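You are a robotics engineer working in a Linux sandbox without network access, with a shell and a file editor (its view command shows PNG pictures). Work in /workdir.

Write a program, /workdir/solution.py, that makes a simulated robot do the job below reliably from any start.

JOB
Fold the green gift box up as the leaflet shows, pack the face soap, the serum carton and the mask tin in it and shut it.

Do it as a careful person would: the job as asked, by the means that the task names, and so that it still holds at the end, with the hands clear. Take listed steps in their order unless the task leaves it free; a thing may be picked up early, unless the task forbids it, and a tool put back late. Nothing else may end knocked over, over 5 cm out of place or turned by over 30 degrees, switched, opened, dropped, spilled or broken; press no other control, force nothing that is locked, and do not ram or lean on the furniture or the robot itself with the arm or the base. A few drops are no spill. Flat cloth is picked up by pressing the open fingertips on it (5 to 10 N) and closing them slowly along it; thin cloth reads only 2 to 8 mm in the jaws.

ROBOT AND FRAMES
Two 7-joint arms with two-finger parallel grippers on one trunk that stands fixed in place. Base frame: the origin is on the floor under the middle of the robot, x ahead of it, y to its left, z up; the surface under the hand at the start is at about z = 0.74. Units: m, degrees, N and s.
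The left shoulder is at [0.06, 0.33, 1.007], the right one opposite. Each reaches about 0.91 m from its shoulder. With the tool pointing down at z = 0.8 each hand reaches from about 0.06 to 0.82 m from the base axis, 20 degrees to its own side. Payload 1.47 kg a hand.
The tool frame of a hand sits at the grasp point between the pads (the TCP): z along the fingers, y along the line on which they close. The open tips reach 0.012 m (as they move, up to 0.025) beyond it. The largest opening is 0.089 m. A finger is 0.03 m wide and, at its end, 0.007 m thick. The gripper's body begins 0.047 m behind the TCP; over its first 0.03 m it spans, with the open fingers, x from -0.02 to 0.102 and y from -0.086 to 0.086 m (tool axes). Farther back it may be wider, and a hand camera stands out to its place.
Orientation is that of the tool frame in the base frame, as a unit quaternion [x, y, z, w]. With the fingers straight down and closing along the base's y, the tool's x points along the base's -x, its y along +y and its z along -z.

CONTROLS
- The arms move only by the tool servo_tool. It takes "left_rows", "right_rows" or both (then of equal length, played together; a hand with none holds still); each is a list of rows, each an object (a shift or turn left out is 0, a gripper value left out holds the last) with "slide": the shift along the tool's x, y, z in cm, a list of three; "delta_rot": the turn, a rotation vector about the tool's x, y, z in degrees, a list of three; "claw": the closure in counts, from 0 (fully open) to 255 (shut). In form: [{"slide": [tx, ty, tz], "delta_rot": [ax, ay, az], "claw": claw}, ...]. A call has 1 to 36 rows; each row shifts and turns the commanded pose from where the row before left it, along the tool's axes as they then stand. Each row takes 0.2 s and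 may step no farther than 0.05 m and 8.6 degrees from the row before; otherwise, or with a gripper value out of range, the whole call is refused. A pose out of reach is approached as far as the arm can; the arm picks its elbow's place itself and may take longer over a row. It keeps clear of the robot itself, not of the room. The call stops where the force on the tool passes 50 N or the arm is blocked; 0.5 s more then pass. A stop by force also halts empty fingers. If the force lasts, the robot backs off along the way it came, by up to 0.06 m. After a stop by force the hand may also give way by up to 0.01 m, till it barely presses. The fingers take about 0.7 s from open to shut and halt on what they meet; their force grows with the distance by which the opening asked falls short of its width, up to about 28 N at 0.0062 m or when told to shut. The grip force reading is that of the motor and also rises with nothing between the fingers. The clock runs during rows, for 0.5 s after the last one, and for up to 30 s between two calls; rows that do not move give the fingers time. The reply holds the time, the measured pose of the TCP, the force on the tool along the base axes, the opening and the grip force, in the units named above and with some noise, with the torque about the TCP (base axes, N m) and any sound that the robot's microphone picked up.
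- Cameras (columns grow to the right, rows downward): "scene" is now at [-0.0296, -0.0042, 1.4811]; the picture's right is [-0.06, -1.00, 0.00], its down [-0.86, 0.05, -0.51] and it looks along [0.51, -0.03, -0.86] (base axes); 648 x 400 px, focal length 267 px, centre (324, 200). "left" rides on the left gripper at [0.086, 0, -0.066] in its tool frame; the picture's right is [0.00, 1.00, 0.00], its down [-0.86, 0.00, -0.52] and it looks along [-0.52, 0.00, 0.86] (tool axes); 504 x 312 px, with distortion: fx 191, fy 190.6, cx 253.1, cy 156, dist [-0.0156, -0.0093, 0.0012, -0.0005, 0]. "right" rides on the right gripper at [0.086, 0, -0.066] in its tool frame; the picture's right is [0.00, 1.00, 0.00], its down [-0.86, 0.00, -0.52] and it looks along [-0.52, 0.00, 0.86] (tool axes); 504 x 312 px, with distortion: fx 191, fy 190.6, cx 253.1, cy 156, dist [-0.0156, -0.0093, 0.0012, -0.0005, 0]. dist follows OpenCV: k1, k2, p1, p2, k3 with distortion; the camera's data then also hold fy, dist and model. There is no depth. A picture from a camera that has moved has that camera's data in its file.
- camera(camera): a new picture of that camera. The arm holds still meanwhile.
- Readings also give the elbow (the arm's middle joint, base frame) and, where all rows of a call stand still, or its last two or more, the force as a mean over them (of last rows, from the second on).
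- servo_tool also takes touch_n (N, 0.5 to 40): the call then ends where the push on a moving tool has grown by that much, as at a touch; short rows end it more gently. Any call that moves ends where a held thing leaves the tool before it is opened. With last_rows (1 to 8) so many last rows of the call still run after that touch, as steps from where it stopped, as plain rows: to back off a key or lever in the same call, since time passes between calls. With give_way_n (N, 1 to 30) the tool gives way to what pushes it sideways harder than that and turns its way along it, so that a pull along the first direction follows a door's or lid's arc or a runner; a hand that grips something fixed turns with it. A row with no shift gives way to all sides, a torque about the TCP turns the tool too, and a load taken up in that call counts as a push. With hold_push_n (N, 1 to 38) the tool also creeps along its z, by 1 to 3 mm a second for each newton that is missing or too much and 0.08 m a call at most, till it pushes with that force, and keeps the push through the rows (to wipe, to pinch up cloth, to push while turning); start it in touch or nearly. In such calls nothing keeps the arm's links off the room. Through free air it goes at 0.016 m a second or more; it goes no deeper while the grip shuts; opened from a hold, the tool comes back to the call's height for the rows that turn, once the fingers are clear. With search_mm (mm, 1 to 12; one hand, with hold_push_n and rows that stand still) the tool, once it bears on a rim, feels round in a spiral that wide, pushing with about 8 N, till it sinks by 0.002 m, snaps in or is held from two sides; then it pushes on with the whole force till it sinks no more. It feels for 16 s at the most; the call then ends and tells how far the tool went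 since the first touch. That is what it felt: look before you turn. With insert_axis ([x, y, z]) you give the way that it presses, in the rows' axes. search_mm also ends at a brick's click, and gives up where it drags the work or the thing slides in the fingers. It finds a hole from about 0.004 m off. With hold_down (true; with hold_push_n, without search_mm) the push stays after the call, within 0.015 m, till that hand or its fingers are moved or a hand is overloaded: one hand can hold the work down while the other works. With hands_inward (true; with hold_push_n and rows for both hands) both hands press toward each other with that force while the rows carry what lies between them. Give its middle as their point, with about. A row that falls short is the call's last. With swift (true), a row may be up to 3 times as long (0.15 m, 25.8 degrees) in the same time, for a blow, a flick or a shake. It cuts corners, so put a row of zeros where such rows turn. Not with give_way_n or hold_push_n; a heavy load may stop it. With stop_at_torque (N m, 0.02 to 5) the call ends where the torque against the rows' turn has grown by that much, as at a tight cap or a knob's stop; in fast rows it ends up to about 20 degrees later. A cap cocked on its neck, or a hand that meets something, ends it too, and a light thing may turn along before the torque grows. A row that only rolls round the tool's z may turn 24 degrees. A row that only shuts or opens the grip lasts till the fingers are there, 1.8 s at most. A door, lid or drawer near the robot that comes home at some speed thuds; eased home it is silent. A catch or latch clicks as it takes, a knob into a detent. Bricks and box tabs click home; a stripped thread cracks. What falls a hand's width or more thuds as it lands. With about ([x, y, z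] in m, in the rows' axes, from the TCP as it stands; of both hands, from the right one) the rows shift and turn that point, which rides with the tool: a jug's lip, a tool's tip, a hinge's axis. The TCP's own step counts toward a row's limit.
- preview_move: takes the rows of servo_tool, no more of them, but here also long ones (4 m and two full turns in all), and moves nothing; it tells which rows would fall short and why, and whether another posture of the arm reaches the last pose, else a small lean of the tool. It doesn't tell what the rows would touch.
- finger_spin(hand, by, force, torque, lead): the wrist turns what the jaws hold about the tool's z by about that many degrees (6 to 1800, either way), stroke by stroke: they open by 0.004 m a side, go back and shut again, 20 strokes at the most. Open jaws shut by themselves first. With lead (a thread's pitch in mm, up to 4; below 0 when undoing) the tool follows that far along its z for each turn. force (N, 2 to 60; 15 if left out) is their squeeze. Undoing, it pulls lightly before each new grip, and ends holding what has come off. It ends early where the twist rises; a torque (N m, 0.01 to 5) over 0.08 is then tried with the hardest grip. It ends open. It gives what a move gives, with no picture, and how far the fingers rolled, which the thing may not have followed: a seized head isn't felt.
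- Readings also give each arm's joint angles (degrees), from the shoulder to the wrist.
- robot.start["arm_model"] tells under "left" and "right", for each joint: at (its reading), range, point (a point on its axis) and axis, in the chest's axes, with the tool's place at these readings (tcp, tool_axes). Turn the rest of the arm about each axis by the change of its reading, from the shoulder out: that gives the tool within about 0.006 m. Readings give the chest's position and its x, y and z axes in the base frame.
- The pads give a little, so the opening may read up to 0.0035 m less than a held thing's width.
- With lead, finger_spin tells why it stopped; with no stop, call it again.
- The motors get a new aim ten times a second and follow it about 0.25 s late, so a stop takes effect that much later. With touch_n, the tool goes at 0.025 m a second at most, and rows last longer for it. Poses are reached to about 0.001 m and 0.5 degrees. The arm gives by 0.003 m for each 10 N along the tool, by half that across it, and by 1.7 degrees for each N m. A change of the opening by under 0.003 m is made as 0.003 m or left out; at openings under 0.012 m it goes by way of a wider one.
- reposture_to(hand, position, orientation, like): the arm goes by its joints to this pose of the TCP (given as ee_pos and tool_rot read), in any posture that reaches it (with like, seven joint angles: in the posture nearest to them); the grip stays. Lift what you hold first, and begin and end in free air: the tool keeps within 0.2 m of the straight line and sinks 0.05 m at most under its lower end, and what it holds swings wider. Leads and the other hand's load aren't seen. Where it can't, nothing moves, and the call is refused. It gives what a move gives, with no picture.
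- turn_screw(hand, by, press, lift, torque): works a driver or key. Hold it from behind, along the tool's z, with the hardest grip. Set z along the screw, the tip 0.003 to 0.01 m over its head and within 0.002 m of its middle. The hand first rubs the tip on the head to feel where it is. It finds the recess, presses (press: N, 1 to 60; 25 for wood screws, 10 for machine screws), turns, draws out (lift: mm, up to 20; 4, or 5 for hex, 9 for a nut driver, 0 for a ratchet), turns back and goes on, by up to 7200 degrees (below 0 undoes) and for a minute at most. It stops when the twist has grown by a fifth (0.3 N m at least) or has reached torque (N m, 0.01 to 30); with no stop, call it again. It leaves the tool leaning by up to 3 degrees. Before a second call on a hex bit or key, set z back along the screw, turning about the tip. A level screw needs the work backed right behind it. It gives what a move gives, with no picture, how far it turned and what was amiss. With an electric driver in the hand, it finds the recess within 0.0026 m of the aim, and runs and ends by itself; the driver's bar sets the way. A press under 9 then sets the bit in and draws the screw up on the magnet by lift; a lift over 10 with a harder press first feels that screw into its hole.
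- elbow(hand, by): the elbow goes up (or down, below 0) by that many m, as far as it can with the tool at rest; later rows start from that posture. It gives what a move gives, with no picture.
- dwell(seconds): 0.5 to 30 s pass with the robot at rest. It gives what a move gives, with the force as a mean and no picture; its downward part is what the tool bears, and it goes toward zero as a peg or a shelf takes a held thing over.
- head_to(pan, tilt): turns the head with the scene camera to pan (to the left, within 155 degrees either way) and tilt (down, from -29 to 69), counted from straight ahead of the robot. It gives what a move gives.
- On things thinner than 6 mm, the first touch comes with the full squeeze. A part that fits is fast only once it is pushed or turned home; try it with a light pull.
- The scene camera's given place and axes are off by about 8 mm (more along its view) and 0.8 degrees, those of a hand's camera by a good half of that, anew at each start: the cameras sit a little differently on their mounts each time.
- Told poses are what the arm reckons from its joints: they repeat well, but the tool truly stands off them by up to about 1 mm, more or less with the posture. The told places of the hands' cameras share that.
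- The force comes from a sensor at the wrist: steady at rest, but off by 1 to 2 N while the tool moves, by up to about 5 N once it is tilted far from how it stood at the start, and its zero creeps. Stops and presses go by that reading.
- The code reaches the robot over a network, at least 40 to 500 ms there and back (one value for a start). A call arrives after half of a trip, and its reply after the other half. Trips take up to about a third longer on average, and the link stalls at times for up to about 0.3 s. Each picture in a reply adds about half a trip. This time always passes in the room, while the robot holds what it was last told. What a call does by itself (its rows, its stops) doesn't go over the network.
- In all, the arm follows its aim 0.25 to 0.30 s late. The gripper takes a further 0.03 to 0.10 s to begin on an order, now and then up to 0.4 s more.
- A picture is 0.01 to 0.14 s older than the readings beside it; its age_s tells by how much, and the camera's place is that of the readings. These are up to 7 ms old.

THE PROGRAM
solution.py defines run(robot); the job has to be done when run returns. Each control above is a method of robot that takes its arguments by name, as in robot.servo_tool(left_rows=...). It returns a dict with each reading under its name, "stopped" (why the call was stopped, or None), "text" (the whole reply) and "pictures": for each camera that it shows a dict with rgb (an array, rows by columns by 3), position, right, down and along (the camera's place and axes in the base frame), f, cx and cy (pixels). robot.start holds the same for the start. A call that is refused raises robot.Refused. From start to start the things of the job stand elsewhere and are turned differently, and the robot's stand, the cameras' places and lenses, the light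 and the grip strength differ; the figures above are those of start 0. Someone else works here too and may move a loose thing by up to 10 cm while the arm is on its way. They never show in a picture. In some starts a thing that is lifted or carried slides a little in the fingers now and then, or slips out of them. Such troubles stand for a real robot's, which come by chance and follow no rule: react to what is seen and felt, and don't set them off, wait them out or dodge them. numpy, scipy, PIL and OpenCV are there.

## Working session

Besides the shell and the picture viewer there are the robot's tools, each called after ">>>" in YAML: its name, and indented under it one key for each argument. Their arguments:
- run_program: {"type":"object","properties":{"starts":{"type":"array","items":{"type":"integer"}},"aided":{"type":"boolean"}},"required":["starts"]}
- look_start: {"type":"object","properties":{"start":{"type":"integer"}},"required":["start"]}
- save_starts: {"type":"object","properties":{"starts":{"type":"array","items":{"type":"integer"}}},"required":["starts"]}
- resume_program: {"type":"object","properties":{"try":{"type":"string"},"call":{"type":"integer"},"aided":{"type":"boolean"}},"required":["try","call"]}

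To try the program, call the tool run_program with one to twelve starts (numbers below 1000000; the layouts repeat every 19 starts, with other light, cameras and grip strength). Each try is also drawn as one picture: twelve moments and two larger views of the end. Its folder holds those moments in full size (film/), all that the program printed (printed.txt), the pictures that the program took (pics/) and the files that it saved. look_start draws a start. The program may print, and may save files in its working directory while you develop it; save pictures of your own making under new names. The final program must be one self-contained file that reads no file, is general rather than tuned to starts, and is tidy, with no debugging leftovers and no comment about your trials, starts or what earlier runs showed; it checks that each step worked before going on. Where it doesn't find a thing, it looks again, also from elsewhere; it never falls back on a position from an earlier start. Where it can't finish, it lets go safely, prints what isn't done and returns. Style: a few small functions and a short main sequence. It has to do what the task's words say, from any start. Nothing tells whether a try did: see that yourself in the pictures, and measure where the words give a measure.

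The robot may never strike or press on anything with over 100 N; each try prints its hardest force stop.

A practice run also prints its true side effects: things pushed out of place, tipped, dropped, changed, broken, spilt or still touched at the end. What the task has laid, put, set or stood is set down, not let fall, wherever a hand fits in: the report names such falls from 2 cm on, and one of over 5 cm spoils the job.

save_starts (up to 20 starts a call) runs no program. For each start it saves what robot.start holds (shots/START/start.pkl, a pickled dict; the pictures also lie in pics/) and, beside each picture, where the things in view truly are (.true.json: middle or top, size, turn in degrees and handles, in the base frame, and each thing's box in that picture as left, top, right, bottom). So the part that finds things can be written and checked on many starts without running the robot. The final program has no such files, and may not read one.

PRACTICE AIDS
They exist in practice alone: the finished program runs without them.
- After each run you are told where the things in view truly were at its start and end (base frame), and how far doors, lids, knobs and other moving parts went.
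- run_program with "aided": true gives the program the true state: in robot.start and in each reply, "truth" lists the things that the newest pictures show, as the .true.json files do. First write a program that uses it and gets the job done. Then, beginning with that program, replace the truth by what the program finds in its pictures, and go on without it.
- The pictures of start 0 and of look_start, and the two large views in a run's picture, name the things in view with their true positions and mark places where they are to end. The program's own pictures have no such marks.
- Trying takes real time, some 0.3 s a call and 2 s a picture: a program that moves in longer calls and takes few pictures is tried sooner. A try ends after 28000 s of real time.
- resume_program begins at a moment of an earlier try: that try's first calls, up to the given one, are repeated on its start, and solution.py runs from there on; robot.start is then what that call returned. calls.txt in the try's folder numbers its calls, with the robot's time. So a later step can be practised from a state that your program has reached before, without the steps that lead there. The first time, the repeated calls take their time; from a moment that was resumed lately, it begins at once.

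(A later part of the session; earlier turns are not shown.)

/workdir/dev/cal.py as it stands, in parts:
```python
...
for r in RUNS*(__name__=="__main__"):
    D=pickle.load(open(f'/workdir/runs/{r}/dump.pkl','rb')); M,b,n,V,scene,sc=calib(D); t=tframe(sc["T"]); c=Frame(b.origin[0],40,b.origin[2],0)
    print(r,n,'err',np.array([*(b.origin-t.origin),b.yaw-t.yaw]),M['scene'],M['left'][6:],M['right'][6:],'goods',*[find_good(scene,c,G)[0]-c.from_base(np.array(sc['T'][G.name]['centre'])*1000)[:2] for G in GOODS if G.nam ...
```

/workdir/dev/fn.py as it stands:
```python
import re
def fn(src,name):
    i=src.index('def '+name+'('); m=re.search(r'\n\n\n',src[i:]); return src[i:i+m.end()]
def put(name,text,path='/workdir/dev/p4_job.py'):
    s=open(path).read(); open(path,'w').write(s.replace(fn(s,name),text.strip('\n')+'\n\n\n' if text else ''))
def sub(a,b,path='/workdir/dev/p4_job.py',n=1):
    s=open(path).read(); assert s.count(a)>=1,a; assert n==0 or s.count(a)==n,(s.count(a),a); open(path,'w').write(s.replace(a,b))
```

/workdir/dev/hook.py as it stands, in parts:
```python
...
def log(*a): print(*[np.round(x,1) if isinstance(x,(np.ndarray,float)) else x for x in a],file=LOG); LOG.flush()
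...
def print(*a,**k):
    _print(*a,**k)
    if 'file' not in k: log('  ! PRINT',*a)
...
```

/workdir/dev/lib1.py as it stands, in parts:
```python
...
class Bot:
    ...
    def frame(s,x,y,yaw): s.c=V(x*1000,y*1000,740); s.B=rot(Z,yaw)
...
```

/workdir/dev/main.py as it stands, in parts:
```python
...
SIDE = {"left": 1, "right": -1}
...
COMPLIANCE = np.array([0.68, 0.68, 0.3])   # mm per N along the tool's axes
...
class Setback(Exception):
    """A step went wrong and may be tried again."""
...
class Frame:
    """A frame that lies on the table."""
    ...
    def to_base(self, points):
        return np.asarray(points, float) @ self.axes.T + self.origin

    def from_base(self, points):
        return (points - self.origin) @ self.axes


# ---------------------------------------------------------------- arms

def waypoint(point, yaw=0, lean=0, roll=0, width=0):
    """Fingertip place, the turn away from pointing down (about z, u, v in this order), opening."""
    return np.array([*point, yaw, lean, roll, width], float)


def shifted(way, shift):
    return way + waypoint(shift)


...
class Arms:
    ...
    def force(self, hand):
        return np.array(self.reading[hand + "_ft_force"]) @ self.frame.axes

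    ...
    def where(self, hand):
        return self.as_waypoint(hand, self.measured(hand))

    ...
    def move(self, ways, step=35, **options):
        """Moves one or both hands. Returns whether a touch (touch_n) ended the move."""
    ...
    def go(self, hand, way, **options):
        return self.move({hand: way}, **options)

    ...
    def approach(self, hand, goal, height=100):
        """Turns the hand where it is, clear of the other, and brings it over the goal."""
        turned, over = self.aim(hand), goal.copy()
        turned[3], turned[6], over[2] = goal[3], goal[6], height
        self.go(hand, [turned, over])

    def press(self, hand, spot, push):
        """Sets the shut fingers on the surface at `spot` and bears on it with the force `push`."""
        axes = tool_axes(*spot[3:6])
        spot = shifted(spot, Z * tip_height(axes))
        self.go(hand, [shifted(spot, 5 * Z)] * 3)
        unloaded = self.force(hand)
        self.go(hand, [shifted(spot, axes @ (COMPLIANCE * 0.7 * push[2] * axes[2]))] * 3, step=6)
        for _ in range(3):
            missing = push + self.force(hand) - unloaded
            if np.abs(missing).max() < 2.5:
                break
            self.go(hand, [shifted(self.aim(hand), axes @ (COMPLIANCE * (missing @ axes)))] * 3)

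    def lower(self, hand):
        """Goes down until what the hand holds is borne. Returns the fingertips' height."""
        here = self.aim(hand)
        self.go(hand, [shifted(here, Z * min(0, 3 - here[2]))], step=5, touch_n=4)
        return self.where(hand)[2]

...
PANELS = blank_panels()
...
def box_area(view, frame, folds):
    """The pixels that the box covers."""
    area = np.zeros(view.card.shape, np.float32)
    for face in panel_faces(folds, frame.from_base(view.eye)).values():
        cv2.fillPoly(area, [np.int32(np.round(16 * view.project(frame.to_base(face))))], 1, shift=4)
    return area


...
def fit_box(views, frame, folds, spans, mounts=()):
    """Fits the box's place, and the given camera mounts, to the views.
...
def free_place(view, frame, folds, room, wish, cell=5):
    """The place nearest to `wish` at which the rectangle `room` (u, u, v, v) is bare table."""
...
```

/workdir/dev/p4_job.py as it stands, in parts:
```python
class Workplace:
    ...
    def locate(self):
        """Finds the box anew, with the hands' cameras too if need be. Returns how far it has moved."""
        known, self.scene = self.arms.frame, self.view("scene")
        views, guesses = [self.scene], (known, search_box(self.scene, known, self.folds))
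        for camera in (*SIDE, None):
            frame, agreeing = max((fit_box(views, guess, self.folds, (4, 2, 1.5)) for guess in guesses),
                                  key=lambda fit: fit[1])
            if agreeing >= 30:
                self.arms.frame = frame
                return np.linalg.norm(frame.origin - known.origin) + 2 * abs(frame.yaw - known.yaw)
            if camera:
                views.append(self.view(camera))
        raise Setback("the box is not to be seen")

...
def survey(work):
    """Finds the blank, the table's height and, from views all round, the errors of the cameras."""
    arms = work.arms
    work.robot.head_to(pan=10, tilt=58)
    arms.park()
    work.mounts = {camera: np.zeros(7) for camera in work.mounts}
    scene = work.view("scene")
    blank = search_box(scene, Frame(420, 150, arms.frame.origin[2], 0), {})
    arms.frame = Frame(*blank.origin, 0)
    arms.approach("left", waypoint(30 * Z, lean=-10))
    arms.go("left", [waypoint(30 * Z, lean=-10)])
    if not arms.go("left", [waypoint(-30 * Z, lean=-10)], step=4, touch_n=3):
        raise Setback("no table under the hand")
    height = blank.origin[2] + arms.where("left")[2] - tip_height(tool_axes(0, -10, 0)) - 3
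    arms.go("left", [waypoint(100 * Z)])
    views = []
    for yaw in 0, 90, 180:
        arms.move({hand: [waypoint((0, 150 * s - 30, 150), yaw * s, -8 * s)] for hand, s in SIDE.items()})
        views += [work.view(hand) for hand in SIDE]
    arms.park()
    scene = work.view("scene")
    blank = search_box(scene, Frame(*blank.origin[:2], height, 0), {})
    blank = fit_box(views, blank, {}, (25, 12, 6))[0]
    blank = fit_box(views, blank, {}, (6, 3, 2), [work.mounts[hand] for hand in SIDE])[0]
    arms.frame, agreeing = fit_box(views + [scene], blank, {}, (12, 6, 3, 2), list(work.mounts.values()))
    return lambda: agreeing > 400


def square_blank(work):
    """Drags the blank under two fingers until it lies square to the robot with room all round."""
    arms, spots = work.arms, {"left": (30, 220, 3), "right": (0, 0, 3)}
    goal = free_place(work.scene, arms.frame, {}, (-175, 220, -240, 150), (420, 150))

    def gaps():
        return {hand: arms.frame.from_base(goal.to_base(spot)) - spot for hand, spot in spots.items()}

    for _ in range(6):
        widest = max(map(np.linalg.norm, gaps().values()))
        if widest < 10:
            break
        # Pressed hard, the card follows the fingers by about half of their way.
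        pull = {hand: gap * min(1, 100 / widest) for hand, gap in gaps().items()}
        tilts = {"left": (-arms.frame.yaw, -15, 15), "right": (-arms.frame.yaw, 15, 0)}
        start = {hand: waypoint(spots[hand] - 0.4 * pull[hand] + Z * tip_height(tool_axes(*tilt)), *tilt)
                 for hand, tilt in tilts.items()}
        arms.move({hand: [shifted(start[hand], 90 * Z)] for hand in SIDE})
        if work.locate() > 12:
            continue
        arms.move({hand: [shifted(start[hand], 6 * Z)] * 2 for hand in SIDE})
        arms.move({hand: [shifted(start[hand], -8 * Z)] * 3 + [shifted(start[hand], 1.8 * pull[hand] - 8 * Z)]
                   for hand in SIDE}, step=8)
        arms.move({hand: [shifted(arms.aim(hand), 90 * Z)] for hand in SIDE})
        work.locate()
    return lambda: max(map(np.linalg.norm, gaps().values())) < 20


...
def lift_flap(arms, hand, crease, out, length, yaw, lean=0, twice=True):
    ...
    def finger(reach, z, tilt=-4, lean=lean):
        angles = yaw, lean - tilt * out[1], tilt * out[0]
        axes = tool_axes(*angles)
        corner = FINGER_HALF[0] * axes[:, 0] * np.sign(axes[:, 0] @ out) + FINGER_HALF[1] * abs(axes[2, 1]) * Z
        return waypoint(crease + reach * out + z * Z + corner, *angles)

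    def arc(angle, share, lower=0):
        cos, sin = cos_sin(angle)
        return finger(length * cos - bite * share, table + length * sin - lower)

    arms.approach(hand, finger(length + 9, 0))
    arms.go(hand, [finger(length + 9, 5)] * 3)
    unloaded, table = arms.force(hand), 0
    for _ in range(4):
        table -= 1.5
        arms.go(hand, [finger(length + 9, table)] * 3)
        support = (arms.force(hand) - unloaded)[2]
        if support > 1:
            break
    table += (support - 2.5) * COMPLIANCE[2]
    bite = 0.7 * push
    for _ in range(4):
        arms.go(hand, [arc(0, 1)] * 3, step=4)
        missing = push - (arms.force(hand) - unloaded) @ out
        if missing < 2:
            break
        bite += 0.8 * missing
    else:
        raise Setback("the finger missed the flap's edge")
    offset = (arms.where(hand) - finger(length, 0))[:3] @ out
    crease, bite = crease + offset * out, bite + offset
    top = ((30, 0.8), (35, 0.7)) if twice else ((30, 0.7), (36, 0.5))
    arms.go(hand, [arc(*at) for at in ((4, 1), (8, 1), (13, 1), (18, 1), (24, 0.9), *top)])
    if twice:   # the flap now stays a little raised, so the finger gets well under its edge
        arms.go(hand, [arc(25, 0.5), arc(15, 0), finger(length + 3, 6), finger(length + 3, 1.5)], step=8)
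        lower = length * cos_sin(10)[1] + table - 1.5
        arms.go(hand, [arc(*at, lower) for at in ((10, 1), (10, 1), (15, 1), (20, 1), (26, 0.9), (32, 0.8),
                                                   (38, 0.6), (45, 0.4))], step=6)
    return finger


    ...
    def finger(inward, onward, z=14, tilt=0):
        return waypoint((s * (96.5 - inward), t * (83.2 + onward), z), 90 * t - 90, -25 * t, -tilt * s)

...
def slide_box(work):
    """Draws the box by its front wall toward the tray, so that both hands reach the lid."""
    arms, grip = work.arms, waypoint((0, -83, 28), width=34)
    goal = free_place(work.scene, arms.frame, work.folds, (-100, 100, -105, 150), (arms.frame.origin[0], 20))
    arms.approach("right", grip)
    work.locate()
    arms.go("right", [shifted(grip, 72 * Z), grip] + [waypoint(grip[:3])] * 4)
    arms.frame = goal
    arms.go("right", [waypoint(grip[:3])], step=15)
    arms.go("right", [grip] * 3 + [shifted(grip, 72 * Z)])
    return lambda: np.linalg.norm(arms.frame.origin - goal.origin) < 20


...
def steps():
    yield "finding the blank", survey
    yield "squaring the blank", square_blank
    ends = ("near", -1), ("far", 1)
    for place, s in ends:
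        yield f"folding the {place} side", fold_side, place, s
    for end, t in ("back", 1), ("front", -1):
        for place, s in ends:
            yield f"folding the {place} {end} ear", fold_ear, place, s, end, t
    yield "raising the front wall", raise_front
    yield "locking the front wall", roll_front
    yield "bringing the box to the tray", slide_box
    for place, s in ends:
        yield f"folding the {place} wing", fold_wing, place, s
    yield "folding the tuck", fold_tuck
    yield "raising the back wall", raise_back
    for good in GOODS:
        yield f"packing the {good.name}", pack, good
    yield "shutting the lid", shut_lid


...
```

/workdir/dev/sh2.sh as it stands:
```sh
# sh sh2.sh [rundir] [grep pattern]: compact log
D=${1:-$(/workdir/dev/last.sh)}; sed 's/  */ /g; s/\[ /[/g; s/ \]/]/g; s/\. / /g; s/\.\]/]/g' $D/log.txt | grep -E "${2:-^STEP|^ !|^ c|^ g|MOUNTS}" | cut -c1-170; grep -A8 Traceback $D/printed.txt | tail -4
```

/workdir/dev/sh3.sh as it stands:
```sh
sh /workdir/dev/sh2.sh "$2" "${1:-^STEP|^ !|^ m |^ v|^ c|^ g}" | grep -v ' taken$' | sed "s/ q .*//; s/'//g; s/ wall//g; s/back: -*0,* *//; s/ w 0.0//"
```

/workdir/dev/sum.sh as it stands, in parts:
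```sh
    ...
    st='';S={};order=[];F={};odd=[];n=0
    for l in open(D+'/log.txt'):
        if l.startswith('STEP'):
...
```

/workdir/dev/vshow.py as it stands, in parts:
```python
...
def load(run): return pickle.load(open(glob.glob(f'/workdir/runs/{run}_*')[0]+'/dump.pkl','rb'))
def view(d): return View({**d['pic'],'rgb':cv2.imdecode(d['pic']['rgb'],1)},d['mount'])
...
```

View /workdir/tmp/m.png

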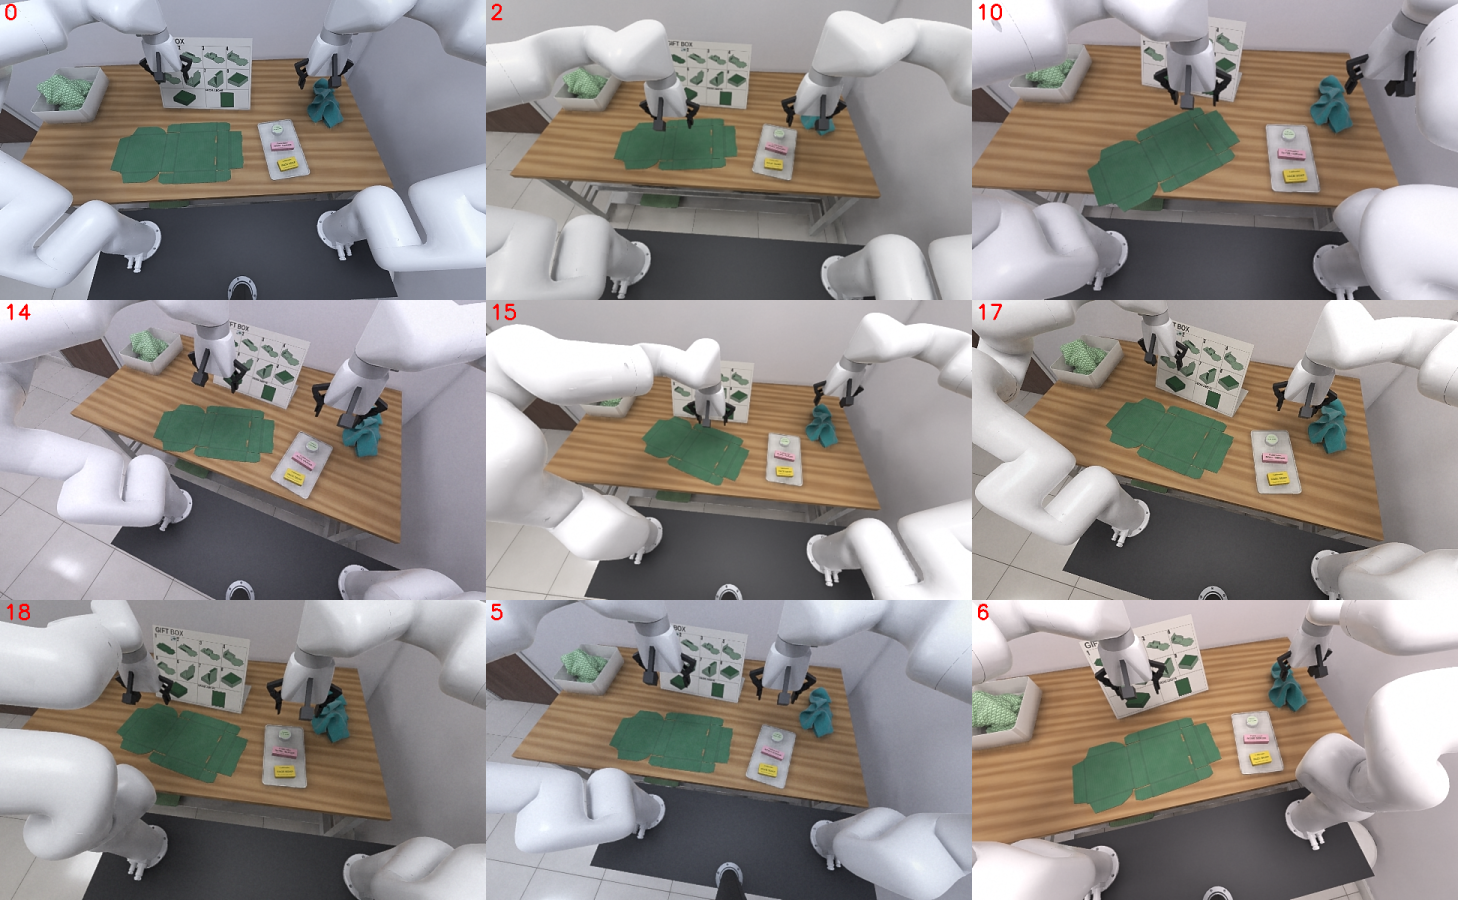

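```bash
cd /workdir/dev; cp p4_job.py p4_057.py; cp p2_arms.py p2_057.py; cp p3_sight.py p3_057.py
python3 - <<'E'
from fn import *
P2='/workdir/dev/p2_arms.py'
sub('''axes[2]))] * 3, step=6)''','''axes[2]))] * 3, step=2.5)''',P2)
sub('''    def lower(self, hand):''','''    def feel_table(self, hand, spot):
        """Lowers the fingers on to the table at `spot`. Returns the lift that leaves them just touching."""
        self.go(hand, [shifted(spot, 5 * Z)] * 3)
        unloaded = self.force(hand)
        for lift in np.arange(0, -7, -1.5):
            self.go(hand, [shifted(spot, lift * Z)] * 3, step=1.5)
            support = (self.force(hand) - unloaded)[2]
            if support > 1:
                return lift + support * COMPLIANCE[2]
        raise Setback("no table under the hand")

    def lower(self, hand):''',P2)
sub('''    arms.go(hand, [finger(length + 9, 5)] * 3)
    unloaded, table = arms.force(hand), 0
    for _ in range(4):
        table -= 1.5
        arms.go(hand, [finger(length + 9, table)] * 3)
        support = (arms.force(hand) - unloaded)[2]
        if support > 1:
            break
    table += (support - 2.5) * COMPLIANCE[2]
    bite = 0.7 * push
''','''    unloaded, bite = arms.force(hand), 0.7 * push
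    table = arms.feel_table(hand, finger(length + 9, 0)) - 0.75
''')
sub("lean=-10)], step=4, touch_n=3)","lean=-10)], step=2.5, touch_n=3)")
put('square_blank','''
def square_blank(work):
    """Slides the blank between two fingers until it lies square to the robot, with room all round."""
    arms = work.arms
    goal = free_place(work.scene, arms.frame, {}, (-175, 220, -240, 150), (420, 150))
    nooks = {"left": waypoint((103, 310, 0), 45), "right": waypoint((-106, -158, 0), -135)}

    def off_nook(hand, z=0):
        return shifted(nooks[hand], (9 * SIDE[hand], 9 * SIDE[hand], z))

    def carried(nook, frame):
        return waypoint(arms.frame.from_base(frame.to_base(nook[:3])), nook[3] + frame.yaw - arms.frame.yaw)

    for hand in SIDE:
        arms.approach(hand, off_nook(hand))
    work.locate()
    arms.move({hand: [off_nook(hand, 100)] for hand in SIDE})
    for hand in SIDE:
        nooks[hand][2] = arms.feel_table(hand, off_nook(hand))
    arms.move({hand: [off_nook(hand), nook] for hand, nook in nooks.items()}, step=4)
    way = np.linspace([*arms.frame.origin, arms.frame.yaw], [*goal.origin, goal.yaw], 25)
    arms.move({hand: [carried(nook, Frame(*at)) for at in way] for hand, nook in nooks.items()})
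    arms.frame = goal
    arms.move({hand: [off_nook(hand)] for hand in SIDE})
    return lambda: arms.frame.gap(goal) < 20
''')
sub("return np.linalg.norm(frame.origin - known.origin) + 2 * abs(frame.yaw - known.yaw)","return frame.gap(known)")
sub("return lambda: np.linalg.norm(arms.frame.origin - goal.origin) < 20","return lambda: arms.frame.gap(goal) < 30")
sub('''        return (points - self.origin) @ self.axes
''','''        return (points - self.origin) @ self.axes

    def gap(self, other):
        """About how far apart the box's corners lie in the two frames."""
        return np.linalg.norm(self.origin - other.origin) + 2 * abs(self.yaw - other.yaw)
''','/workdir/dev/p1_base.py')
E
sh mk2.sh "TRUTH=0;TO='folding the far side'"; python3 -m pyflakes main.py 2>/dev/null; python3 -c "import ast;ast.parse(open('/workdir/solution.py').read())"
```

```text
(no output)
```

>>> run_program:
  starts: [10,15,2]
  aided: true

```text
start 10: the program ran to its end; ended at 200 s after 94 calls; force stops 1, the hardest at 50 N; side effects: none; picture: runs/058_start10/film.png
truly, at the start (base frame, m): green gift box middle [0.45, 0.153, 0.741], turned 33.0 degrees; face soap middle [0.338, -0.244, 0.754], turned -82.0 degrees; green gift box inside top [0.449, 0.154, 0.743], turned 33.0 degrees; serum carton middle [0.423, -0.242, 0.755], turned -93.0 degrees; mask tin middle [0.508, -0.239, 0.754], turned -88.0 degrees; green gift box left side middle [0.348, 0.086, 0.741], turned to 0.0 degrees (shut 90.0, open 0.0); green gift box left front ear middle [0.41, -0.008, 0.741], turned to -0.0 degrees (shut 90.0, open 0.0); green gift box front wall middle [0.512, 0.059, 0.741], turned to -0.0 degrees (shut 90.0, open 0.0); green gift box left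 back ear middle [0.287, 0.18, 0.741], turned to 0.0 degrees (shut 90.0, open 0.0); white goods tray middle [0.423, -0.242, 0.745], turned -88.0 degrees; green gift box wall top middle [0.527, 0.035, 0.741], turned to -0.0 degrees (shut 90.0, open 0.0); green gift box back wall middle [0.388, 0.247, 0.741], turned to -0.0 degrees (shut 90.0, open 0.0); green gift box inner wall middle [0.543, 0.011, 0.741], turned to -0.0 degrees (shut 90.0, open 0.0); green gift box right side middle [0.552, 0.22, 0.741], turned to 0.0 degrees (shut 90.0, open 0.0); green gift box right front ear middle [0.614, 0.126, 0.741], turned to -0.0 degrees (shut 90.0, open 0.0); green gift box left lid wing middle [0.234, 0.278, 0.741], turned to 0.0 degrees (shut 90.0, open 0.0)
truly, at the end (base frame, m): green gift box middle [0.42, 0.153, 0.741], turned 1.0 degrees; face soap middle [0.338, -0.244, 0.754], turned -82.0 degrees; green gift box inside top [0.42, 0.155, 0.743], turned 1.0 degrees; serum carton middle [0.423, -0.242, 0.755], turned -93.0 degrees; mask tin middle [0.508, -0.239, 0.754], turned -88.0 degrees; green gift box lid flap middle [0.413, 0.475, 0.742], turned to 0.0 degrees (shut 90.0, open 0.0); white goods tray middle [0.423, -0.242, 0.745], turned -88.0 degrees; green gift box lid middle [0.415, 0.372, 0.742], turned to -0.0 degrees (shut 90.0, open 0.0); green gift box left lid wing middle [0.303, 0.373, 0.742], turned to 0.0 degrees (shut 90.0, open 0.0); green gift box right lid wing middle [0.527, 0.378, 0.742], turned to 0.0 degrees (shut 90.0, open 0.0); towel middle [0.672, -0.438, 0.761], its own corners [[0.583, -0.407, 0.743], [0.706, -0.482, 0.743], [0.816, -0.458, 0.743], [0.59, -0.37, 0.743]], 26% lying open; green gift box inner wall middle [0.424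, -0.016, 0.742], turned to 0.0 degrees (shut 90.0, open 0.0); green gift box back wall middle [0.418, 0.265, 0.742], turned to 0.0 degrees (shut 90.0, open 0.0); green gift box left back ear middle [0.304, 0.255, 0.768], turned to -40.0 degrees (shut 90.0, open 0.0); green gift box wall top middle [0.424, 0.012, 0.742], turned to 0.0 degrees (shut 90.0, open 0.0); green gift box right front ear middle [0.545, 0.043, 0.742], turned to 0.0 degrees (shut 90.0, open 0.0)
truly, parts that move: green gift box left side turns from 90 (shut) to 0 (open) degrees: 0 at the start, 0 to 159.5 on the way, 92.5 at the end; green gift box left front ear turns from 90 (shut) to 0 (open) degrees: -0 at the start, -67 to 0.2 on the way, -36.3 at the end; green gift box front wall turns from 90 (shut) to 0 (open) degrees: -0 at the start, -0 to 0.2 on the way, 0 at the end; green gift box left back ear turns from 90 (shut) to 0 (open) degrees: 0 at the start, -73.7 to 0.1 on the way, -40 at the end; green gift box wall top turns from 90 (shut) to 0 (open) degrees: -0 at the start, -0 to -0 on the way, 0 at the end; green gift box back wall turns from 90 (shut) to 0 (open) degrees: -0 at the start, -0 to 0.2 on the way, 0 at the end; green gift box inner wall turns from 90 (shut) to 0 (open) degrees: -0 at the start, -0 to -0 on the way, 0 at the end; green gift box right side turns from 90 (shut) to 0 (open) degrees: 0 at the start, 0 to 0.1 on the way, 0.1 at the end
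folding the near side: stopped in row 5 (left hand): the force on the tool passed its limit at 50 N (the readings are from after the stop); the commanded pose is now the measured one

start 15: the program ran to its end; ended at 157 s after 69 calls; force stops 0; side effects: none; picture: runs/058_start15/film.png
truly, at the start (base frame, m): green gift box middle [0.461, 0.164, 0.741], turned -19.0 degrees; face soap middle [0.374, -0.209, 0.754], turned -89.0 degrees; green gift box inside top [0.462, 0.166, 0.743], turned -19.0 degrees; serum carton middle [0.459, -0.216, 0.755], turned -100.0 degrees; mask tin middle [0.544, -0.223, 0.754], turned -95.0 degrees; green gift box front wall middle [0.424, 0.058, 0.741], turned to -0.0 degrees (shut 90.0, open 0.0); green gift box wall top middle [0.415, 0.031, 0.741], turned to -0.0 degrees (shut 90.0, open 0.0); green gift box inner wall middle [0.406, 0.004, 0.741], turned to -0.0 degrees (shut 90.0, open 0.0); green gift box right side middle [0.577, 0.124, 0.741], turned to 0.0 degrees (shut 90.0, open 0.0); green gift box left side middle [0.346, 0.204, 0.741], turned to 0.0 degrees (shut 90.0, open 0.0); green gift box right front ear middle [0.54, 0.018, 0.741], turned to -0.0 degrees (shut 90.0, open 0.0); green gift box left front ear middle [0.309, 0.098, 0.741], turned to -0.0 degrees (shut 90.0, open 0.0); green gift box back wall middle [0.498, 0.27, 0.741], turned to -0.0 degrees (shut 90.0, open 0.0); towel middle [0.672, -0.438, 0.761], its own corners [[0.583, -0.407, 0.743], [0.706, -0.482, 0.743], [0.816, -0.458, 0.743], [0.59, -0.37, 0.743]], 26% lying open; green gift box right back ear middle [0.613, 0.229, 0.741], turned to 0.0 degrees (shut 90.0, open 0.0); white goods tray middle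 [0.459, -0.216, 0.745], turned -95.0 degrees
truly, at the end (base frame, m): green gift box middle [0.42, 0.152, 0.741], turned 1.0 degrees; face soap middle [0.374, -0.209, 0.754], turned -89.0 degrees; green gift box inside top [0.42, 0.154, 0.743], turned 1.0 degrees; serum carton middle [0.459, -0.216, 0.755], turned -100.0 degrees; mask tin middle [0.544, -0.223, 0.754], turned -95.0 degrees; green gift box lid flap middle [0.417, 0.474, 0.742], turned to 0.0 degrees (shut 90.0, open 0.0); white goods tray middle [0.459, -0.216, 0.745], turned -95.0 degrees; green gift box lid middle [0.418, 0.371, 0.742], turned to -0.0 degrees (shut 90.0, open 0.0); green gift box left lid wing middle [0.306, 0.374, 0.742], turned to 0.0 degrees (shut 90.0, open 0.0); green gift box right lid wing middle [0.53, 0.376, 0.742], turned to 0.0 degrees (shut 90.0, open 0.0); towel middle [0.672, -0.438, 0.761], its own corners [[0.583, -0.407, 0.743], [0.706, -0.482, 0.743], [0.816, -0.458, 0.743], [0.59, -0.37, 0.743]], 26% lying open; green gift box inner wall middle [0.422, -0.018, 0.742], turned to 0.0 degrees (shut 90.0, open 0.0); green gift box back wall middle [0.419, 0.264, 0.742], turned to 0.0 degrees (shut 90.0, open 0.0); green gift box left back ear middle [0.306, 0.256, 0.768], turned to -39.3 degrees (shut 90.0, open 0.0); green gift box wall top middle [0.422, 0.011, 0.742], turned to -0.0 degrees (shut 90.0, open 0.0); green gift box right front ear middle [0.543, 0.041, 0.742], turned to 0.0 degrees (shut 90.0, open 0.0)
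truly, parts that move: green gift box front wall turns from 90 (shut) to 0 (open) degrees: -0 at the start, -0 to -0 on the way, 0 at the end; green gift box wall top turns from 90 (shut) to 0 (open) degrees: -0 at the start, -0 to -0 on the way, -0 at the end; green gift box inner wall turns from 90 (shut) to 0 (open) degrees: -0 at the start, -0 to -0 on the way, 0 at the end; green gift box right side turns from 90 (shut) to 0 (open) degrees: 0 at the start, 0 to 0.1 on the way, 0.1 at the end; green gift box left side turns from 90 (shut) to 0 (open) degrees: 0 at the start, 0 to 159.1 on the way, 92.4 at the end; green gift box right front ear turns from 90 (shut) to 0 (open) degrees: -0 at the start, -0 to -0 on the way, 0 at the end; green gift box left front ear turns from 90 (shut) to 0 (open) degrees: -0 at the start, -65.8 to -0 on the way, -35.5 at the end; green gift box back wall turns from 90 (shut) to 0 (open) degrees: -0 at the start, -0 to 0.2 on the way, 0 at the end

start 2: the program ran to its end; ended at 146 s after 69 calls; force stops 0; side effects: none; picture: runs/058_start2/film.png
truly, at the start (base frame, m): green gift box middle [0.565, 0.212, 0.741], turned 6.0 degrees; face soap middle [0.457, -0.143, 0.754], turned -96.0 degrees; green gift box inside top [0.565, 0.214, 0.743], turned 6.0 degrees; serum carton middle [0.54, -0.16, 0.755], turned -107.0 degrees; mask tin middle [0.623, -0.178, 0.754], turned -102.0 degrees; green gift box left side middle [0.444, 0.199, 0.741], turned to 0.0 degrees (shut 90.0, open 0.0); green gift box left back ear middle [0.431, 0.31, 0.741], turned to 0.0 degrees (shut 90.0, open 0.0); green gift box left front ear middle [0.457, 0.087, 0.741], turned to -0.0 degrees (shut 90.0, open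 0.0); white goods tray middle [0.54, -0.16, 0.745], turned -102.0 degrees; green gift box back wall middle [0.553, 0.324, 0.741], turned to -0.0 degrees (shut 90.0, open 0.0); green gift box front wall middle [0.578, 0.101, 0.741], turned to -0.0 degrees (shut 90.0, open 0.0); green gift box wall top middle [0.581, 0.072, 0.741], turned to -0.0 degrees (shut 90.0, open 0.0); green gift box left lid wing middle [0.429, 0.421, 0.741], turned to 0.0 degrees (shut 90.0, open 0.0); green gift box inner wall middle [0.584, 0.044, 0.741], turned to -0.0 degrees (shut 90.0, open 0.0); green gift box lid middle [0.541, 0.43, 0.741], turned to 0.0 degrees (shut 90.0, open 0.0); green gift box right side middle [0.687, 0.226, 0.741], turned to 0.0 degrees (shut 90.0, open 0.0)
truly, at the end (base frame, m): green gift box middle [0.511, 0.188, 0.741], turned 1.0 degrees; face soap middle [0.457, -0.143, 0.754], turned -96.0 degrees; green gift box inside top [0.511, 0.19, 0.743], turned 1.0 degrees; serum carton middle [0.54, -0.16, 0.755], turned -107.0 degrees; mask tin middle [0.623, -0.178, 0.754], turned -102.0 degrees; white goods tray middle [0.54, -0.16, 0.745], turned -102.0 degrees; green gift box left lid wing middle [0.395, 0.409, 0.742], turned to 0.0 degrees (shut 90.0, open 0.0); green gift box lid flap middle [0.505, 0.51, 0.742], turned to 0.0 degrees (shut 90.0, open 0.0); green gift box lid middle [0.507, 0.407, 0.742], turned to -0.0 degrees (shut 90.0, open 0.0); green gift box left back ear middle [0.395, 0.291, 0.768], turned to -40.5 degrees (shut 90.0, open 0.0); green gift box back wall middle [0.509, 0.3, 0.742], turned to 0.0 degrees (shut 90.0, open 0.0); green gift box right lid wing middle [0.619, 0.413, 0.742], turned to 0.0 degrees (shut 90.0,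 open 0.0); green gift box inner wall middle [0.514, 0.019, 0.742], turned to -0.0 degrees (shut 90.0, open 0.0); towel middle [0.772, -0.388, 0.761], its own corners [[0.683, -0.356, 0.743], [0.806, -0.431, 0.743], [0.916, -0.408, 0.743], [0.69, -0.32, 0.743]], 26% lying open; green gift box wall top middle [0.514, 0.047, 0.742], turned to -0.0 degrees (shut 90.0, open 0.0); green gift box left side middle [0.416, 0.186, 0.767], turned to 92.3 degrees (shut 90.0, open 0.0)
truly, parts that move: green gift box left side turns from 90 (shut) to 0 (open) degrees: 0 at the start, 0 to 159.8 on the way, 92.3 at the end; green gift box left back ear turns from 90 (shut) to 0 (open) degrees: 0 at the start, -74.8 to 0.1 on the way, -40.5 at the end; green gift box left front ear turns from 90 (shut) to 0 (open) degrees: -0 at the start, -70.4 to 0.1 on the way, -38.1 at the end; green gift box back wall turns from 90 (shut) to 0 (open) degrees: -0 at the start, -0 to 0.1 on the way, 0 at the end; green gift box front wall turns from 90 (shut) to 0 (open) degrees: -0 at the start, -0 to -0 on the way, 0 at the end; green gift box wall top turns from 90 (shut) to 0 (open) degrees: -0 at the start, -0 to -0 on the way, -0 at the end; green gift box left lid wing turns from 90 (shut) to 0 (open) degrees: 0 at the start, 0 to 0 on the way, 0 at the end; green gift box inner wall turns from 90 (shut) to 0 (open) degrees: -0 at the start, -0 to -0 on the way, -0 at the end
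```

```bash
cd /workdir/dev; sh sh3.sh '' /workdir/runs/058_start10 | awk '/STEP squaring/,0' | cut -c1-150 | head -64;  sh sh3.sh '' /workdir/runs/058_start15 | awk '/STEP squaring/,/STEP fold/' | cut -c1-150 | sed -n 5,24p
```

```text
STEP squaring the blank 33
 m 34 L [111.3 319.1 100.1] e [-0.6 0.2 0.1] F [0.4 0.2 0.3]
 m 35 R [-114.9 -167.8 99.5] e [0.1 -0.8 -0.5] F [-0.3 0.6 -0.2]
 c 36 true [450 153 33.2] err [-0.5 -1.2 -0.1] 
 m 37 L [112 318.3 100.2] e [0.1 -0.6 0.2] F [0.2 0.3 0.5]
 m 37 R [-115.1 -167.1 99.7] e [-0.1 -0.2 -0.3] F [-0.5 0.7 -0.1]
 m 38 L [111.9 319 5.2] e [-0.1 0 0.2] F [0.7 0.4 0.7]
 m 39 L [111.7 319 0.4] e [-0.3 0 0.4] F [0.7 0.2 1.8]
 m 40 R [-115.5 -167.1 4.9] e [-0.5 -0.1 -0.1] F [-0.1 0.3 0.1]
 m 41 R [-115 -167.2 0.2] e [-0.1 -0.2 0.2] F [-0.4 0.9 0.7]
 m 42 R [-115 -167.1 0.2] e [-0 -0.1 1.7] F [-2 0.6 4.6]
 m 43 L [104.1 311.2 0.5] e [1.2 1.2 0.2] F [1.7 3.7 -0.1]
 m 43 R [-106.3 -160.3 0.2] e [-0.3 -2.3 0.3] F [-1.7 -2.6 1.1]
 m 44 L [230.2 218.1 0.5] e [0.4 -0.1 0.2] F [1.5 1.3 1]
 m 44 R [-201.6 -59.7 0.3] e [-0.8 0.2 0.4] F [-2.7 0.1 2.6]
 m 45 L [111.7 318.5 0.3] e [-0.2 -0.5 -0] F [-0.2 0.4 0.5]
 m 45 R [-114.5 -166.5 0.3] e [0.5 0.4 0.4] F [0.7 1.3 1.9]
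 m 46 L [-20.3 340 220.1] e [-0.2 -0 -0.3] F [0.3 0.6 0.3]
 m 46 R [110.1 -380.2 210.2] e [0.1 -0.3 -0.2] F [-0.4 0.6 0.3]
 m 47 L [-20.3 340 220.1] e [-0.2 -0 -0.3] F [0.4 0.6 0.1]
 m 48 R [110 -380.2 210.3] e [0 -0.3 -0.1] F [-0.2 0.6 0.4]
 c 49 true [419 152 0.6] err [-1 -0.9 -0.1] 
STEP folding the near side 49
 m 50 L [12.1 9.6 100.1] e [0.2 -0.4 0.1] F [0.1 0.3 0]
 c 51 true [419 152 0.6] err [-0.9 -0.8 -0.1] 
 m 52 L [12.3 9.9 100.2] e [0.3 -0 0.2] F [0 0.5 0]
 m 53 L [12.1 10.2 17.2] e [0.1 0.3 0.3] F [0.3 0.3 0.4]
 m 54 L [12 11.6 11.3] e [0 -2.4 9.1] F [-6.4 0.2 27.1]
 m 55 L [11.8 11.8 11.2] e [9.2 -3.1 11.6] F [8.6 -7.2 27.6]
 m 56 L [11.8 11.8 11.1] e [9 -0.1 12.7] F [6.3 -1.9 31.8]
 c 57 true [419 152 0.6] err [-1.1 -0.6 -0.2] 
 m 58 R [-172.7 -25.3 99.8] e [-0.7 -0.4 -0.2] F [-0.3 0.6 0.3]
 m 59 R [-172.5 -26 6.3] e [-0.6 -1 0.3] F [-0.3 0.5 0.2]
 m 60 R [-172.8 -25.8 2.1] e [-0.9 -0.8 1.1] F [-0.3 0.5 0.5]
 m 61 R [-172.8 -25.8 1.1] e [-0.9 -0.8 1.6] F [-0.7 0.3 2.7]
 m 62 R [-160.3 -25.8 1.2] e [-9.7 -0.7 1.6] F [-12.7 -2.8 6.7]
 m 63 R [-160.2 -25.9 1.3] e [-13.9 -0.7 1.7] F [-18 -3.7 8.2]
 ! 64 stopped in row 5 (left hand): the force on the tool passed its limit at 50 N (the readings are from after the stop); the commanded pose is now t
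 m 64 R [-157.2 -26.3 9] e [0 0 0] F [0.6 0.4 0.8]
 ! PRINT folding the near side: stopped in row 5 (left hand): the force on the tool passed its limit at 50 N (the readings are from after the stop); t
 m 65 L [-14.6 339.4 219.4] e [0.9 0.8 -1] F [-0.4 0.5 0.2]
 m 65 R [108.6 -381.8 210.7] e [-0.6 0.5 0.3] F [-0.6 0.6 0.5]
 m 66 L [-15.5 338.4 220.7] e [-0.1 -0.3 0.3] F [-0.1 0.8 0.2]
 m 67 R [109.8 -382.6 210.8] e [0.6 -0.3 0.4] F [-0.8 0.5 0.5]
 m 68 L [12 9.8 100.2] e [0.1 -0.3 0.2] F [0.4 0.2 0.8]
 c 69 true [421 152 1.1] err [-0.6 -0.6 0] 
 m 70 L [12 10.6 100.5] e [-0 0.5 0.6] F [0.1 0.6 0.5]
 m 71 L [12.2 10.2 16.5] e [0.2 0.1 -0.3] F [0.4 0.3 0.6]
 m 72 L [11.6 11.9 11] e [-0.4 -2.2 8.9] F [-6.7 0.2 27]
 m 73 L [11.1 11.8 11.2] e [8.9 -3.3 11.8] F [7.9 -7.2 27.4]
 m 74 L [11.1 11.8 11.2] e [9.1 -0.3 13.1] F [5.6 -1.2 31.8]
 m 75 L [11 11.8 11.2] e [10.9 0.2 13.6] F [7.9 -1.6 33.6]
 c 76 true [421 153 1.1] err [-0.7 -1.2 0] 
 m 77 R [-172.7 -25 100.1] e [-0.7 0.1 0.1] F [-0.4 0.7 0.4]
 m 78 R [-172.3 -25.9 6] e [-0.2 -1 -0] F [-0.4 0.6 0.6]
 m 79 R [-173 -26 1.7] e [-1 -1.1 0.7] F [-0.5 0.1 0.8]
 m 80 R [-172.4 -25.8 1] e [-0.4 -0.9 1.5] F [-0.2 -0.6 3.5]
 m 81 R [-160.6 -25.8 1.4] e [-9.8 -0.7 1.6] F [-14.5 -4.2 8]
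 m 82 R [-160.5 -25.9 1.5] e [-12.8 -0.7 1.7] F [-18.5 -3.9 8.9]
 m 83 R [-153.4 -25.8 27.6] e [-11 -0.6 -1.4] F [-13.7 -0.5 2.4]
 m 84 R [-164.5 -26.1 3] e [-1 -1.1 0.5] F [-0.5 0.7 0.9]
 m 85 R [-146.1 -25.6 29.9] e [-5.6 -0.5 0.1] F [-8.2 -0.5 1.4]
 m 86 R [-97.1 -24.2 32.2] e [-3.3 0.7 1.5] F [-4.5 0.9 3.2]
 m 87 R [-71.8 -25.4 17.8] e [-6.2 -0.4 7.7] F [-9.9 -4.6 14.1]
 m 30 L [111.4 319.2 100.3] e [-0.6 0.2 0.3] F [0.3 -0.1 -0.2]
 m 30 R [-115.2 -167.6 100.3] e [-0.1 -0.6 0.3] F [0.4 -0.1 0]
 m 31 L [112.1 318.8 4.4] e [0.1 -0.2 -0.6] F [0 -0.1 -0.4]
 m 32 L [112.3 318.8 0.1] e [0.3 -0.2 0.1] F [-0.1 -0.1 0.4]
 m 33 L [112.3 318.8 -0] e [0.3 -0.2 1.5] F [-1.5 -0.5 3.6]
 m 34 R [-115.9 -168.1 5.1] e [-0.8 -1.1 0.1] F [0.3 -0.1 0.1]
 m 35 R [-115.4 -167.8 0.2] e [-0.4 -0.9 0.2] F [0.3 -0.2 -0.1]
 m 36 R [-115.4 -167.7 -0] e [-0.3 -0.7 1.5] F [0 -0.7 2.4]
 m 37 L [102.9 310.2 0.1] e [-0.2 0.2 0.4] F [0.2 0.5 -0.2]
 m 37 R [-106.1 -158.4 0.2] e [-0 -0.5 1] F [-0.3 -0.2 0.2]
 m 38 L [-39.9 301.5 0.2] e [0 0.5 0.5] F [1.6 1.5 2.3]
 m 38 R [-84.1 -209.2 0.1] e [-1.1 0.6 0.9] F [-0.6 0.3 1.8]
 m 39 L [111.4 318.9 0.2] e [-0.6 -0.1 0.5] F [-0.5 -0.1 0.3]
 m 39 R [-114.9 -166.6 0.3] e [0.1 0.4 1.1] F [1 1.2 2.7]
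 m 40 L [-19.9 340 220.2] e [0.1 -0 -0.2] F [-0.4 0.2 -0.4]
 m 40 R [109.8 -380.4 210.4] e [-0.2 -0.5 0] F [0 0.1 -0.1]
 m 41 L [-19.7 339.8 220.4] e [0.2 -0.2 0] F [-0.5 0.1 -0.5]
 m 42 R [109.7 -380.4 210.4] e [-0.3 -0.5 0] F [0.2 0.1 -0.1]
 c 43 true [421 152 0.5] err [0 -1.3 -0.1] 
STEP folding the near side 43
```

```bash
cd /workdir/dev; python3 - <<'E'
from fn import *
sub('''        missing = push - (arms.force(hand) - unloaded) @ out
        if missing < 2:
            break
        bite += 0.8 * missing
    else:
        raise Setback("the finger missed the flap's edge")
    offset = (arms.where(hand) - finger(length, 0))[:3] @ out
    crease, bite = crease + offset * out, bite + offset
''','''        offset = (arms.where(hand) - finger(length, 0))[:3] @ out
        missing = push - (arms.force(hand) - unloaded) @ out
        if offset < -7:   # no edge there: the flap stands up already
            break
        if missing < 2:
            crease, bite = crease + offset * out, bite + offset
            break
        bite += 0.8 * missing
''')
import re,glob
for D in sorted(glob.glob('/workdir/runs/057*')+glob.glob('/workdir/runs/056_start2')):
    L=open(D+'/log.txt').read().split('STEP ')[1:]
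    for b in L:
        name=b.split('\n')[0]
        if not re.match('folding|raising the front',name): continue
        ms=[(int(m[1]),m[2],m[3]) for m in re.finditer(r' m (\d+) (\w) .*? F \[([^]]*)\]',b)]
        # last call before a gap (dwell) with hand motion, counted from the end
        k=[i for i in range(len(ms)-1) if ms[i+1][0]-ms[i][0]==2 and i>5]
        cand=[ms[i] for i in k if abs(float(ms[i][2].split()[2]))<25 and max(abs(float(x)) for x in ms[i][2].split())>0]
        print(D[-7:],''.join(w[0] for w in name.split()[2:-1]),[' '.join(c[2].split()) for c in cand][-3:],end=' | ')
    print()
E
cat vshow.py
```

```text
_start2 ns ['-10.8 -5. 13.1'] | _start2 fs ['11. -1.8 17.7'] | _start2 nbe ['1.2 0.3 0.4'] | _start2 fbe ['-0.4 0.9 17.6', '-0.3 0.1 0.2'] | _start2 nfe ['0.6 -0. 0.8'] | _start2 ffe ['-0.5 0. 0.8'] | _start2 fw [] | _start2 nw ['-2.8 0.8 3.5'] | _start2 fw ['2.4 -0.7 3.'] | _start2 t ['0.2 3.7 -0.8'] | 
start10 ns ['-13.7 -6.7 21.7', '-0.1 0.4 0.2'] | start10 fs ['9.5 2.2 20.', '-0.1 0.8 0.1'] | start10 nbe ['0.8 -0.1 0.5', '0.7 0.3 0.5'] | start10 fbe ['-0.7 0.5 0.3', '0.2 0.3 0.2'] | start10 nfe ['0.9 0.1 0.6', '0. 0.4 0.1'] | start10 ffe ['-0.8 0.4 0.3', '0.1 0.5 0.7'] | start10 fw ['-0.3 0.3 0.2'] | start10 nw ['-2.2 -0.6 3.3', '0. 0. 0.3'] | start10 fw ['2.1 -0.1 3.5', '0.3 0.7 0.3'] | start10 t ['0.2 -0.1 0.3', '0. 3.8 0.1', '0.5 0.3 0.5'] | 
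start14 ns ['-15.8 -12.8 19.1', '0.2 -0.7 -0.2'] | start14 fs ['10.6 -1.3 19.5', '0. 0.4 -0.4'] | start14 nbe ['-1.3 -0.3 18.3', '0.9 0.6 0.', '-0.1 0.3 -0.8'] | start14 fbe ['-1.2 -0.1 18.4', '-0.8 0.4 -0.3', '-0.2 0.2 -0.4'] | start14 nfe ['0.9 -0.9 0.2', '0.4 -0.6 0.2'] | start14 ffe ['-0.3 -0.8 0.3', '0.3 -0.8 0.3'] | start14 fw ['0.3 -1.1 0.1'] | start14 nw ['-1.7 0. 3.5', '0.9 -0.7 0.7'] | start14 fw ['1.9 -1.1 3.', '0. 0.7 -0.7'] | start14 t ['0.2 4.1 -1.4', '0.4 0.6 -0.4'] | 
start17 ns ['-12.2 -9.2 21.6', '-0.3 0.6 0.2'] | start17 fs ['10.4 -2.8 21.8', '-0.1 -0.7 0.1'] | start17 nbe ['-1.1 -0.8 19.1', '0.4 -0.8 0.4', '0.2 -0.9 0.3'] | start17 fbe ['-0.8 -0.7 0.6', '0.3 -0.9 0.5'] | start17 nfe ['0.4 0. -1.', '-0. 0.3 -0.2'] | start17 ffe ['2.3 -3.1 18.6', '-0.6 -0. -0.5', '-0.1 0.3 -0.3'] | start17 fw ['-0.2 0.1 -0.9'] | start17 nw ['-1.6 0.2 2.9', '0.1 0.2 -0.2'] | start17 fw ['1.4 -1.7 3.7', '-0.5 -0.9 0.5'] | start17 t ['0.1 2.4 -0.6', '-0.2 -1. 0.5'] | 
"""python3 vshow.py run n... : dump pictures with model (true frame+true folds: red) and borders found (assumed folds)"""
import sys,pickle,glob,cv2,numpy as np
g={}; exec(open('/workdir/dev/main.py').read(),g); globals().update({k:v for k,v in g.items() if not k.startswith('__')})
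h=open('/workdir/dev/hook.py').read(); exec(h[h.index('def tframe'):h.index('class Spy')])
def load(run): return pickle.load(open(glob.glob(f'/workdir/runs/{run}_*')[0]+'/dump.pkl','rb'))
def view(d): return View({**d['pic'],'rgb':cv2.imdecode(d['pic']['rgb'],1)},d['mount'])
def tile(d,fr,folds,S=3,size=(300,170),extra=None):
    v=view(d); im=cv2.resize(np.ascontiguousarray(v.picture['rgb'][...,::-1]),None,fx=S,fy=S,interpolation=cv2.INTER_CUBIC)
    P=lambda p:np.int32(np.round((p+.5)*S-.5))
    for f in panel_faces(folds,fr.from_base(v.eye)).values(): cv2.polylines(im,[P(v.project(fr.to_base(f)))],True,(0,0,255),1)
    if extra is not None:
        for p in P(extra): cv2.circle(im,tuple(map(int,p)),2,(255,255,0),-1)
    c=P(v.project(fr.to_base([0,60,20]))); w,hh=size[0]*S,size[1]*S
    o=cv2.getRectSubPix(im,(w,hh),tuple(map(float,c))); cv2.putText(o,f"{d['n']} {d['cam']}",(5,15),0,.5,(255,0,0),2); return o
def grid(T,cols=2,path='/workdir/tmp/m.png'):
    T=T+[0*T[0]]*(-len(T)%cols); cv2.imwrite(path,np.vstack([np.hstack(T[i:i+cols]) for i in range(0,len(T),cols)]))
if __name__=='__main__':
    D={d['n']:d for d in load(sys.argv[1])}; T=[]
    for n in map(int,sys.argv[2:]):
        d=D[n]; fr=tframe(d['T']) or Frame(*d['frame'])
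        T.append(tile(d,fr,d['folds'],size=(240,150),extra=find_border(view(d),fr,d['folds'],2)[2]))
    grid(T)
```

```bash
cd /workdir/dev; cat > meas2.py <<'E'
from vshow import *
from itertools import groupby
def panel(st):
    n=st.replace('folding the ','')
    return n if n in PANELS else {'raising the front wall':'front wall','raising the back wall':'back wall','shutting the lid':'lid'}.get(st)
def score(v,fr,before,after,k=3):
    a=box_area(v,fr,before); b=cv2.dilate(box_area(v,fr,after),np.ones((k,k)))
    R=(cv2.erode(a,np.ones((2,2)))>0)&(b==0)
    return v.card[R].sum(),v.wood[R].sum()
for r in sys.argv[1:]:
    D=[d for d in pickle.load(open(f'/workdir/runs/{r}/dump.pkl','rb')) if d['cam']=='scene']; prev=None; out=[]
    for d in D: d['mount']=np.r_[d['mount'],0][:7]
    for st,ds in groupby(D,key=lambda d:d['step']):
        ds=list(ds); p=panel(st); last=ds[-1]
        if p and prev:
            o=[]
            for d in (prev,last):
                v=view(d); fr=fit_box([v],Frame(*d['frame']),last['folds'],(4,2,1.5))[0]
                o.append('%d/%d'%score(v,fr,ds[0]['folds'],last['folds']))
            out.append(''.join(w[0] for w in p.split())+' '+'>'.join(o))
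        prev=last
    print(r[4:],' | '.join(out))
E
python3 meas2.py 057_start10 057_start14 057_start17 056_start2
```

```text
start10 ns 1243/57>0/1392 | fs 153/6>0/195 | nbe 66/34>0/114 | fbe 44/14>0/74 | nfe 48/15>0/81 | ffe 89/27>0/143 | fw 1322/22>0/1371 | nw 511/46>0/592 | fw 60/2>0/99 | t 17/5>0/19 | bw 575/108>0/724 | l 4888/20>0/5054
start14 ns 824/64>0/938 | fs 61/7>0/100 | nbe 51/34>0/86 | fbe 14/9>0/36 | nfe 11/18>0/33 | ffe 74/16>0/105 | fw 959/7>0/1025 | nw 325/33>0/392 | fw 35/3>0/50 | t 2/3>0/12 | bw 315/75>0/420 | l 3588/78>0/3734
start17 ns 1147/45>0/1230 | fs 219/12>0/251 | nbe 79/35>0/124 | fbe 7/7>0/23 | nfe 4/14>0/30 | ffe 95/18>0/127 | fw 1311/33>0/1376 | nw 462/47>0/533 | fw 102/4>0/124 | t 7/3>0/6 | bw 319/109>0/456 | l 4605/31>0/4798
start2 ns 1006/16>68/997 | fs 0/0>0/0 | nbe 0/0>0/0 | fbe 16/69>0/83 | nfe 0/1>0/1 | ffe 39/70>0/123 | fw 895/5>0/929 | nw 302/30>0/368 | fw 0/0>0/13 | t 12/1>0/17 | bw 429/62>0/510 | l 3268/138>0/3492
```

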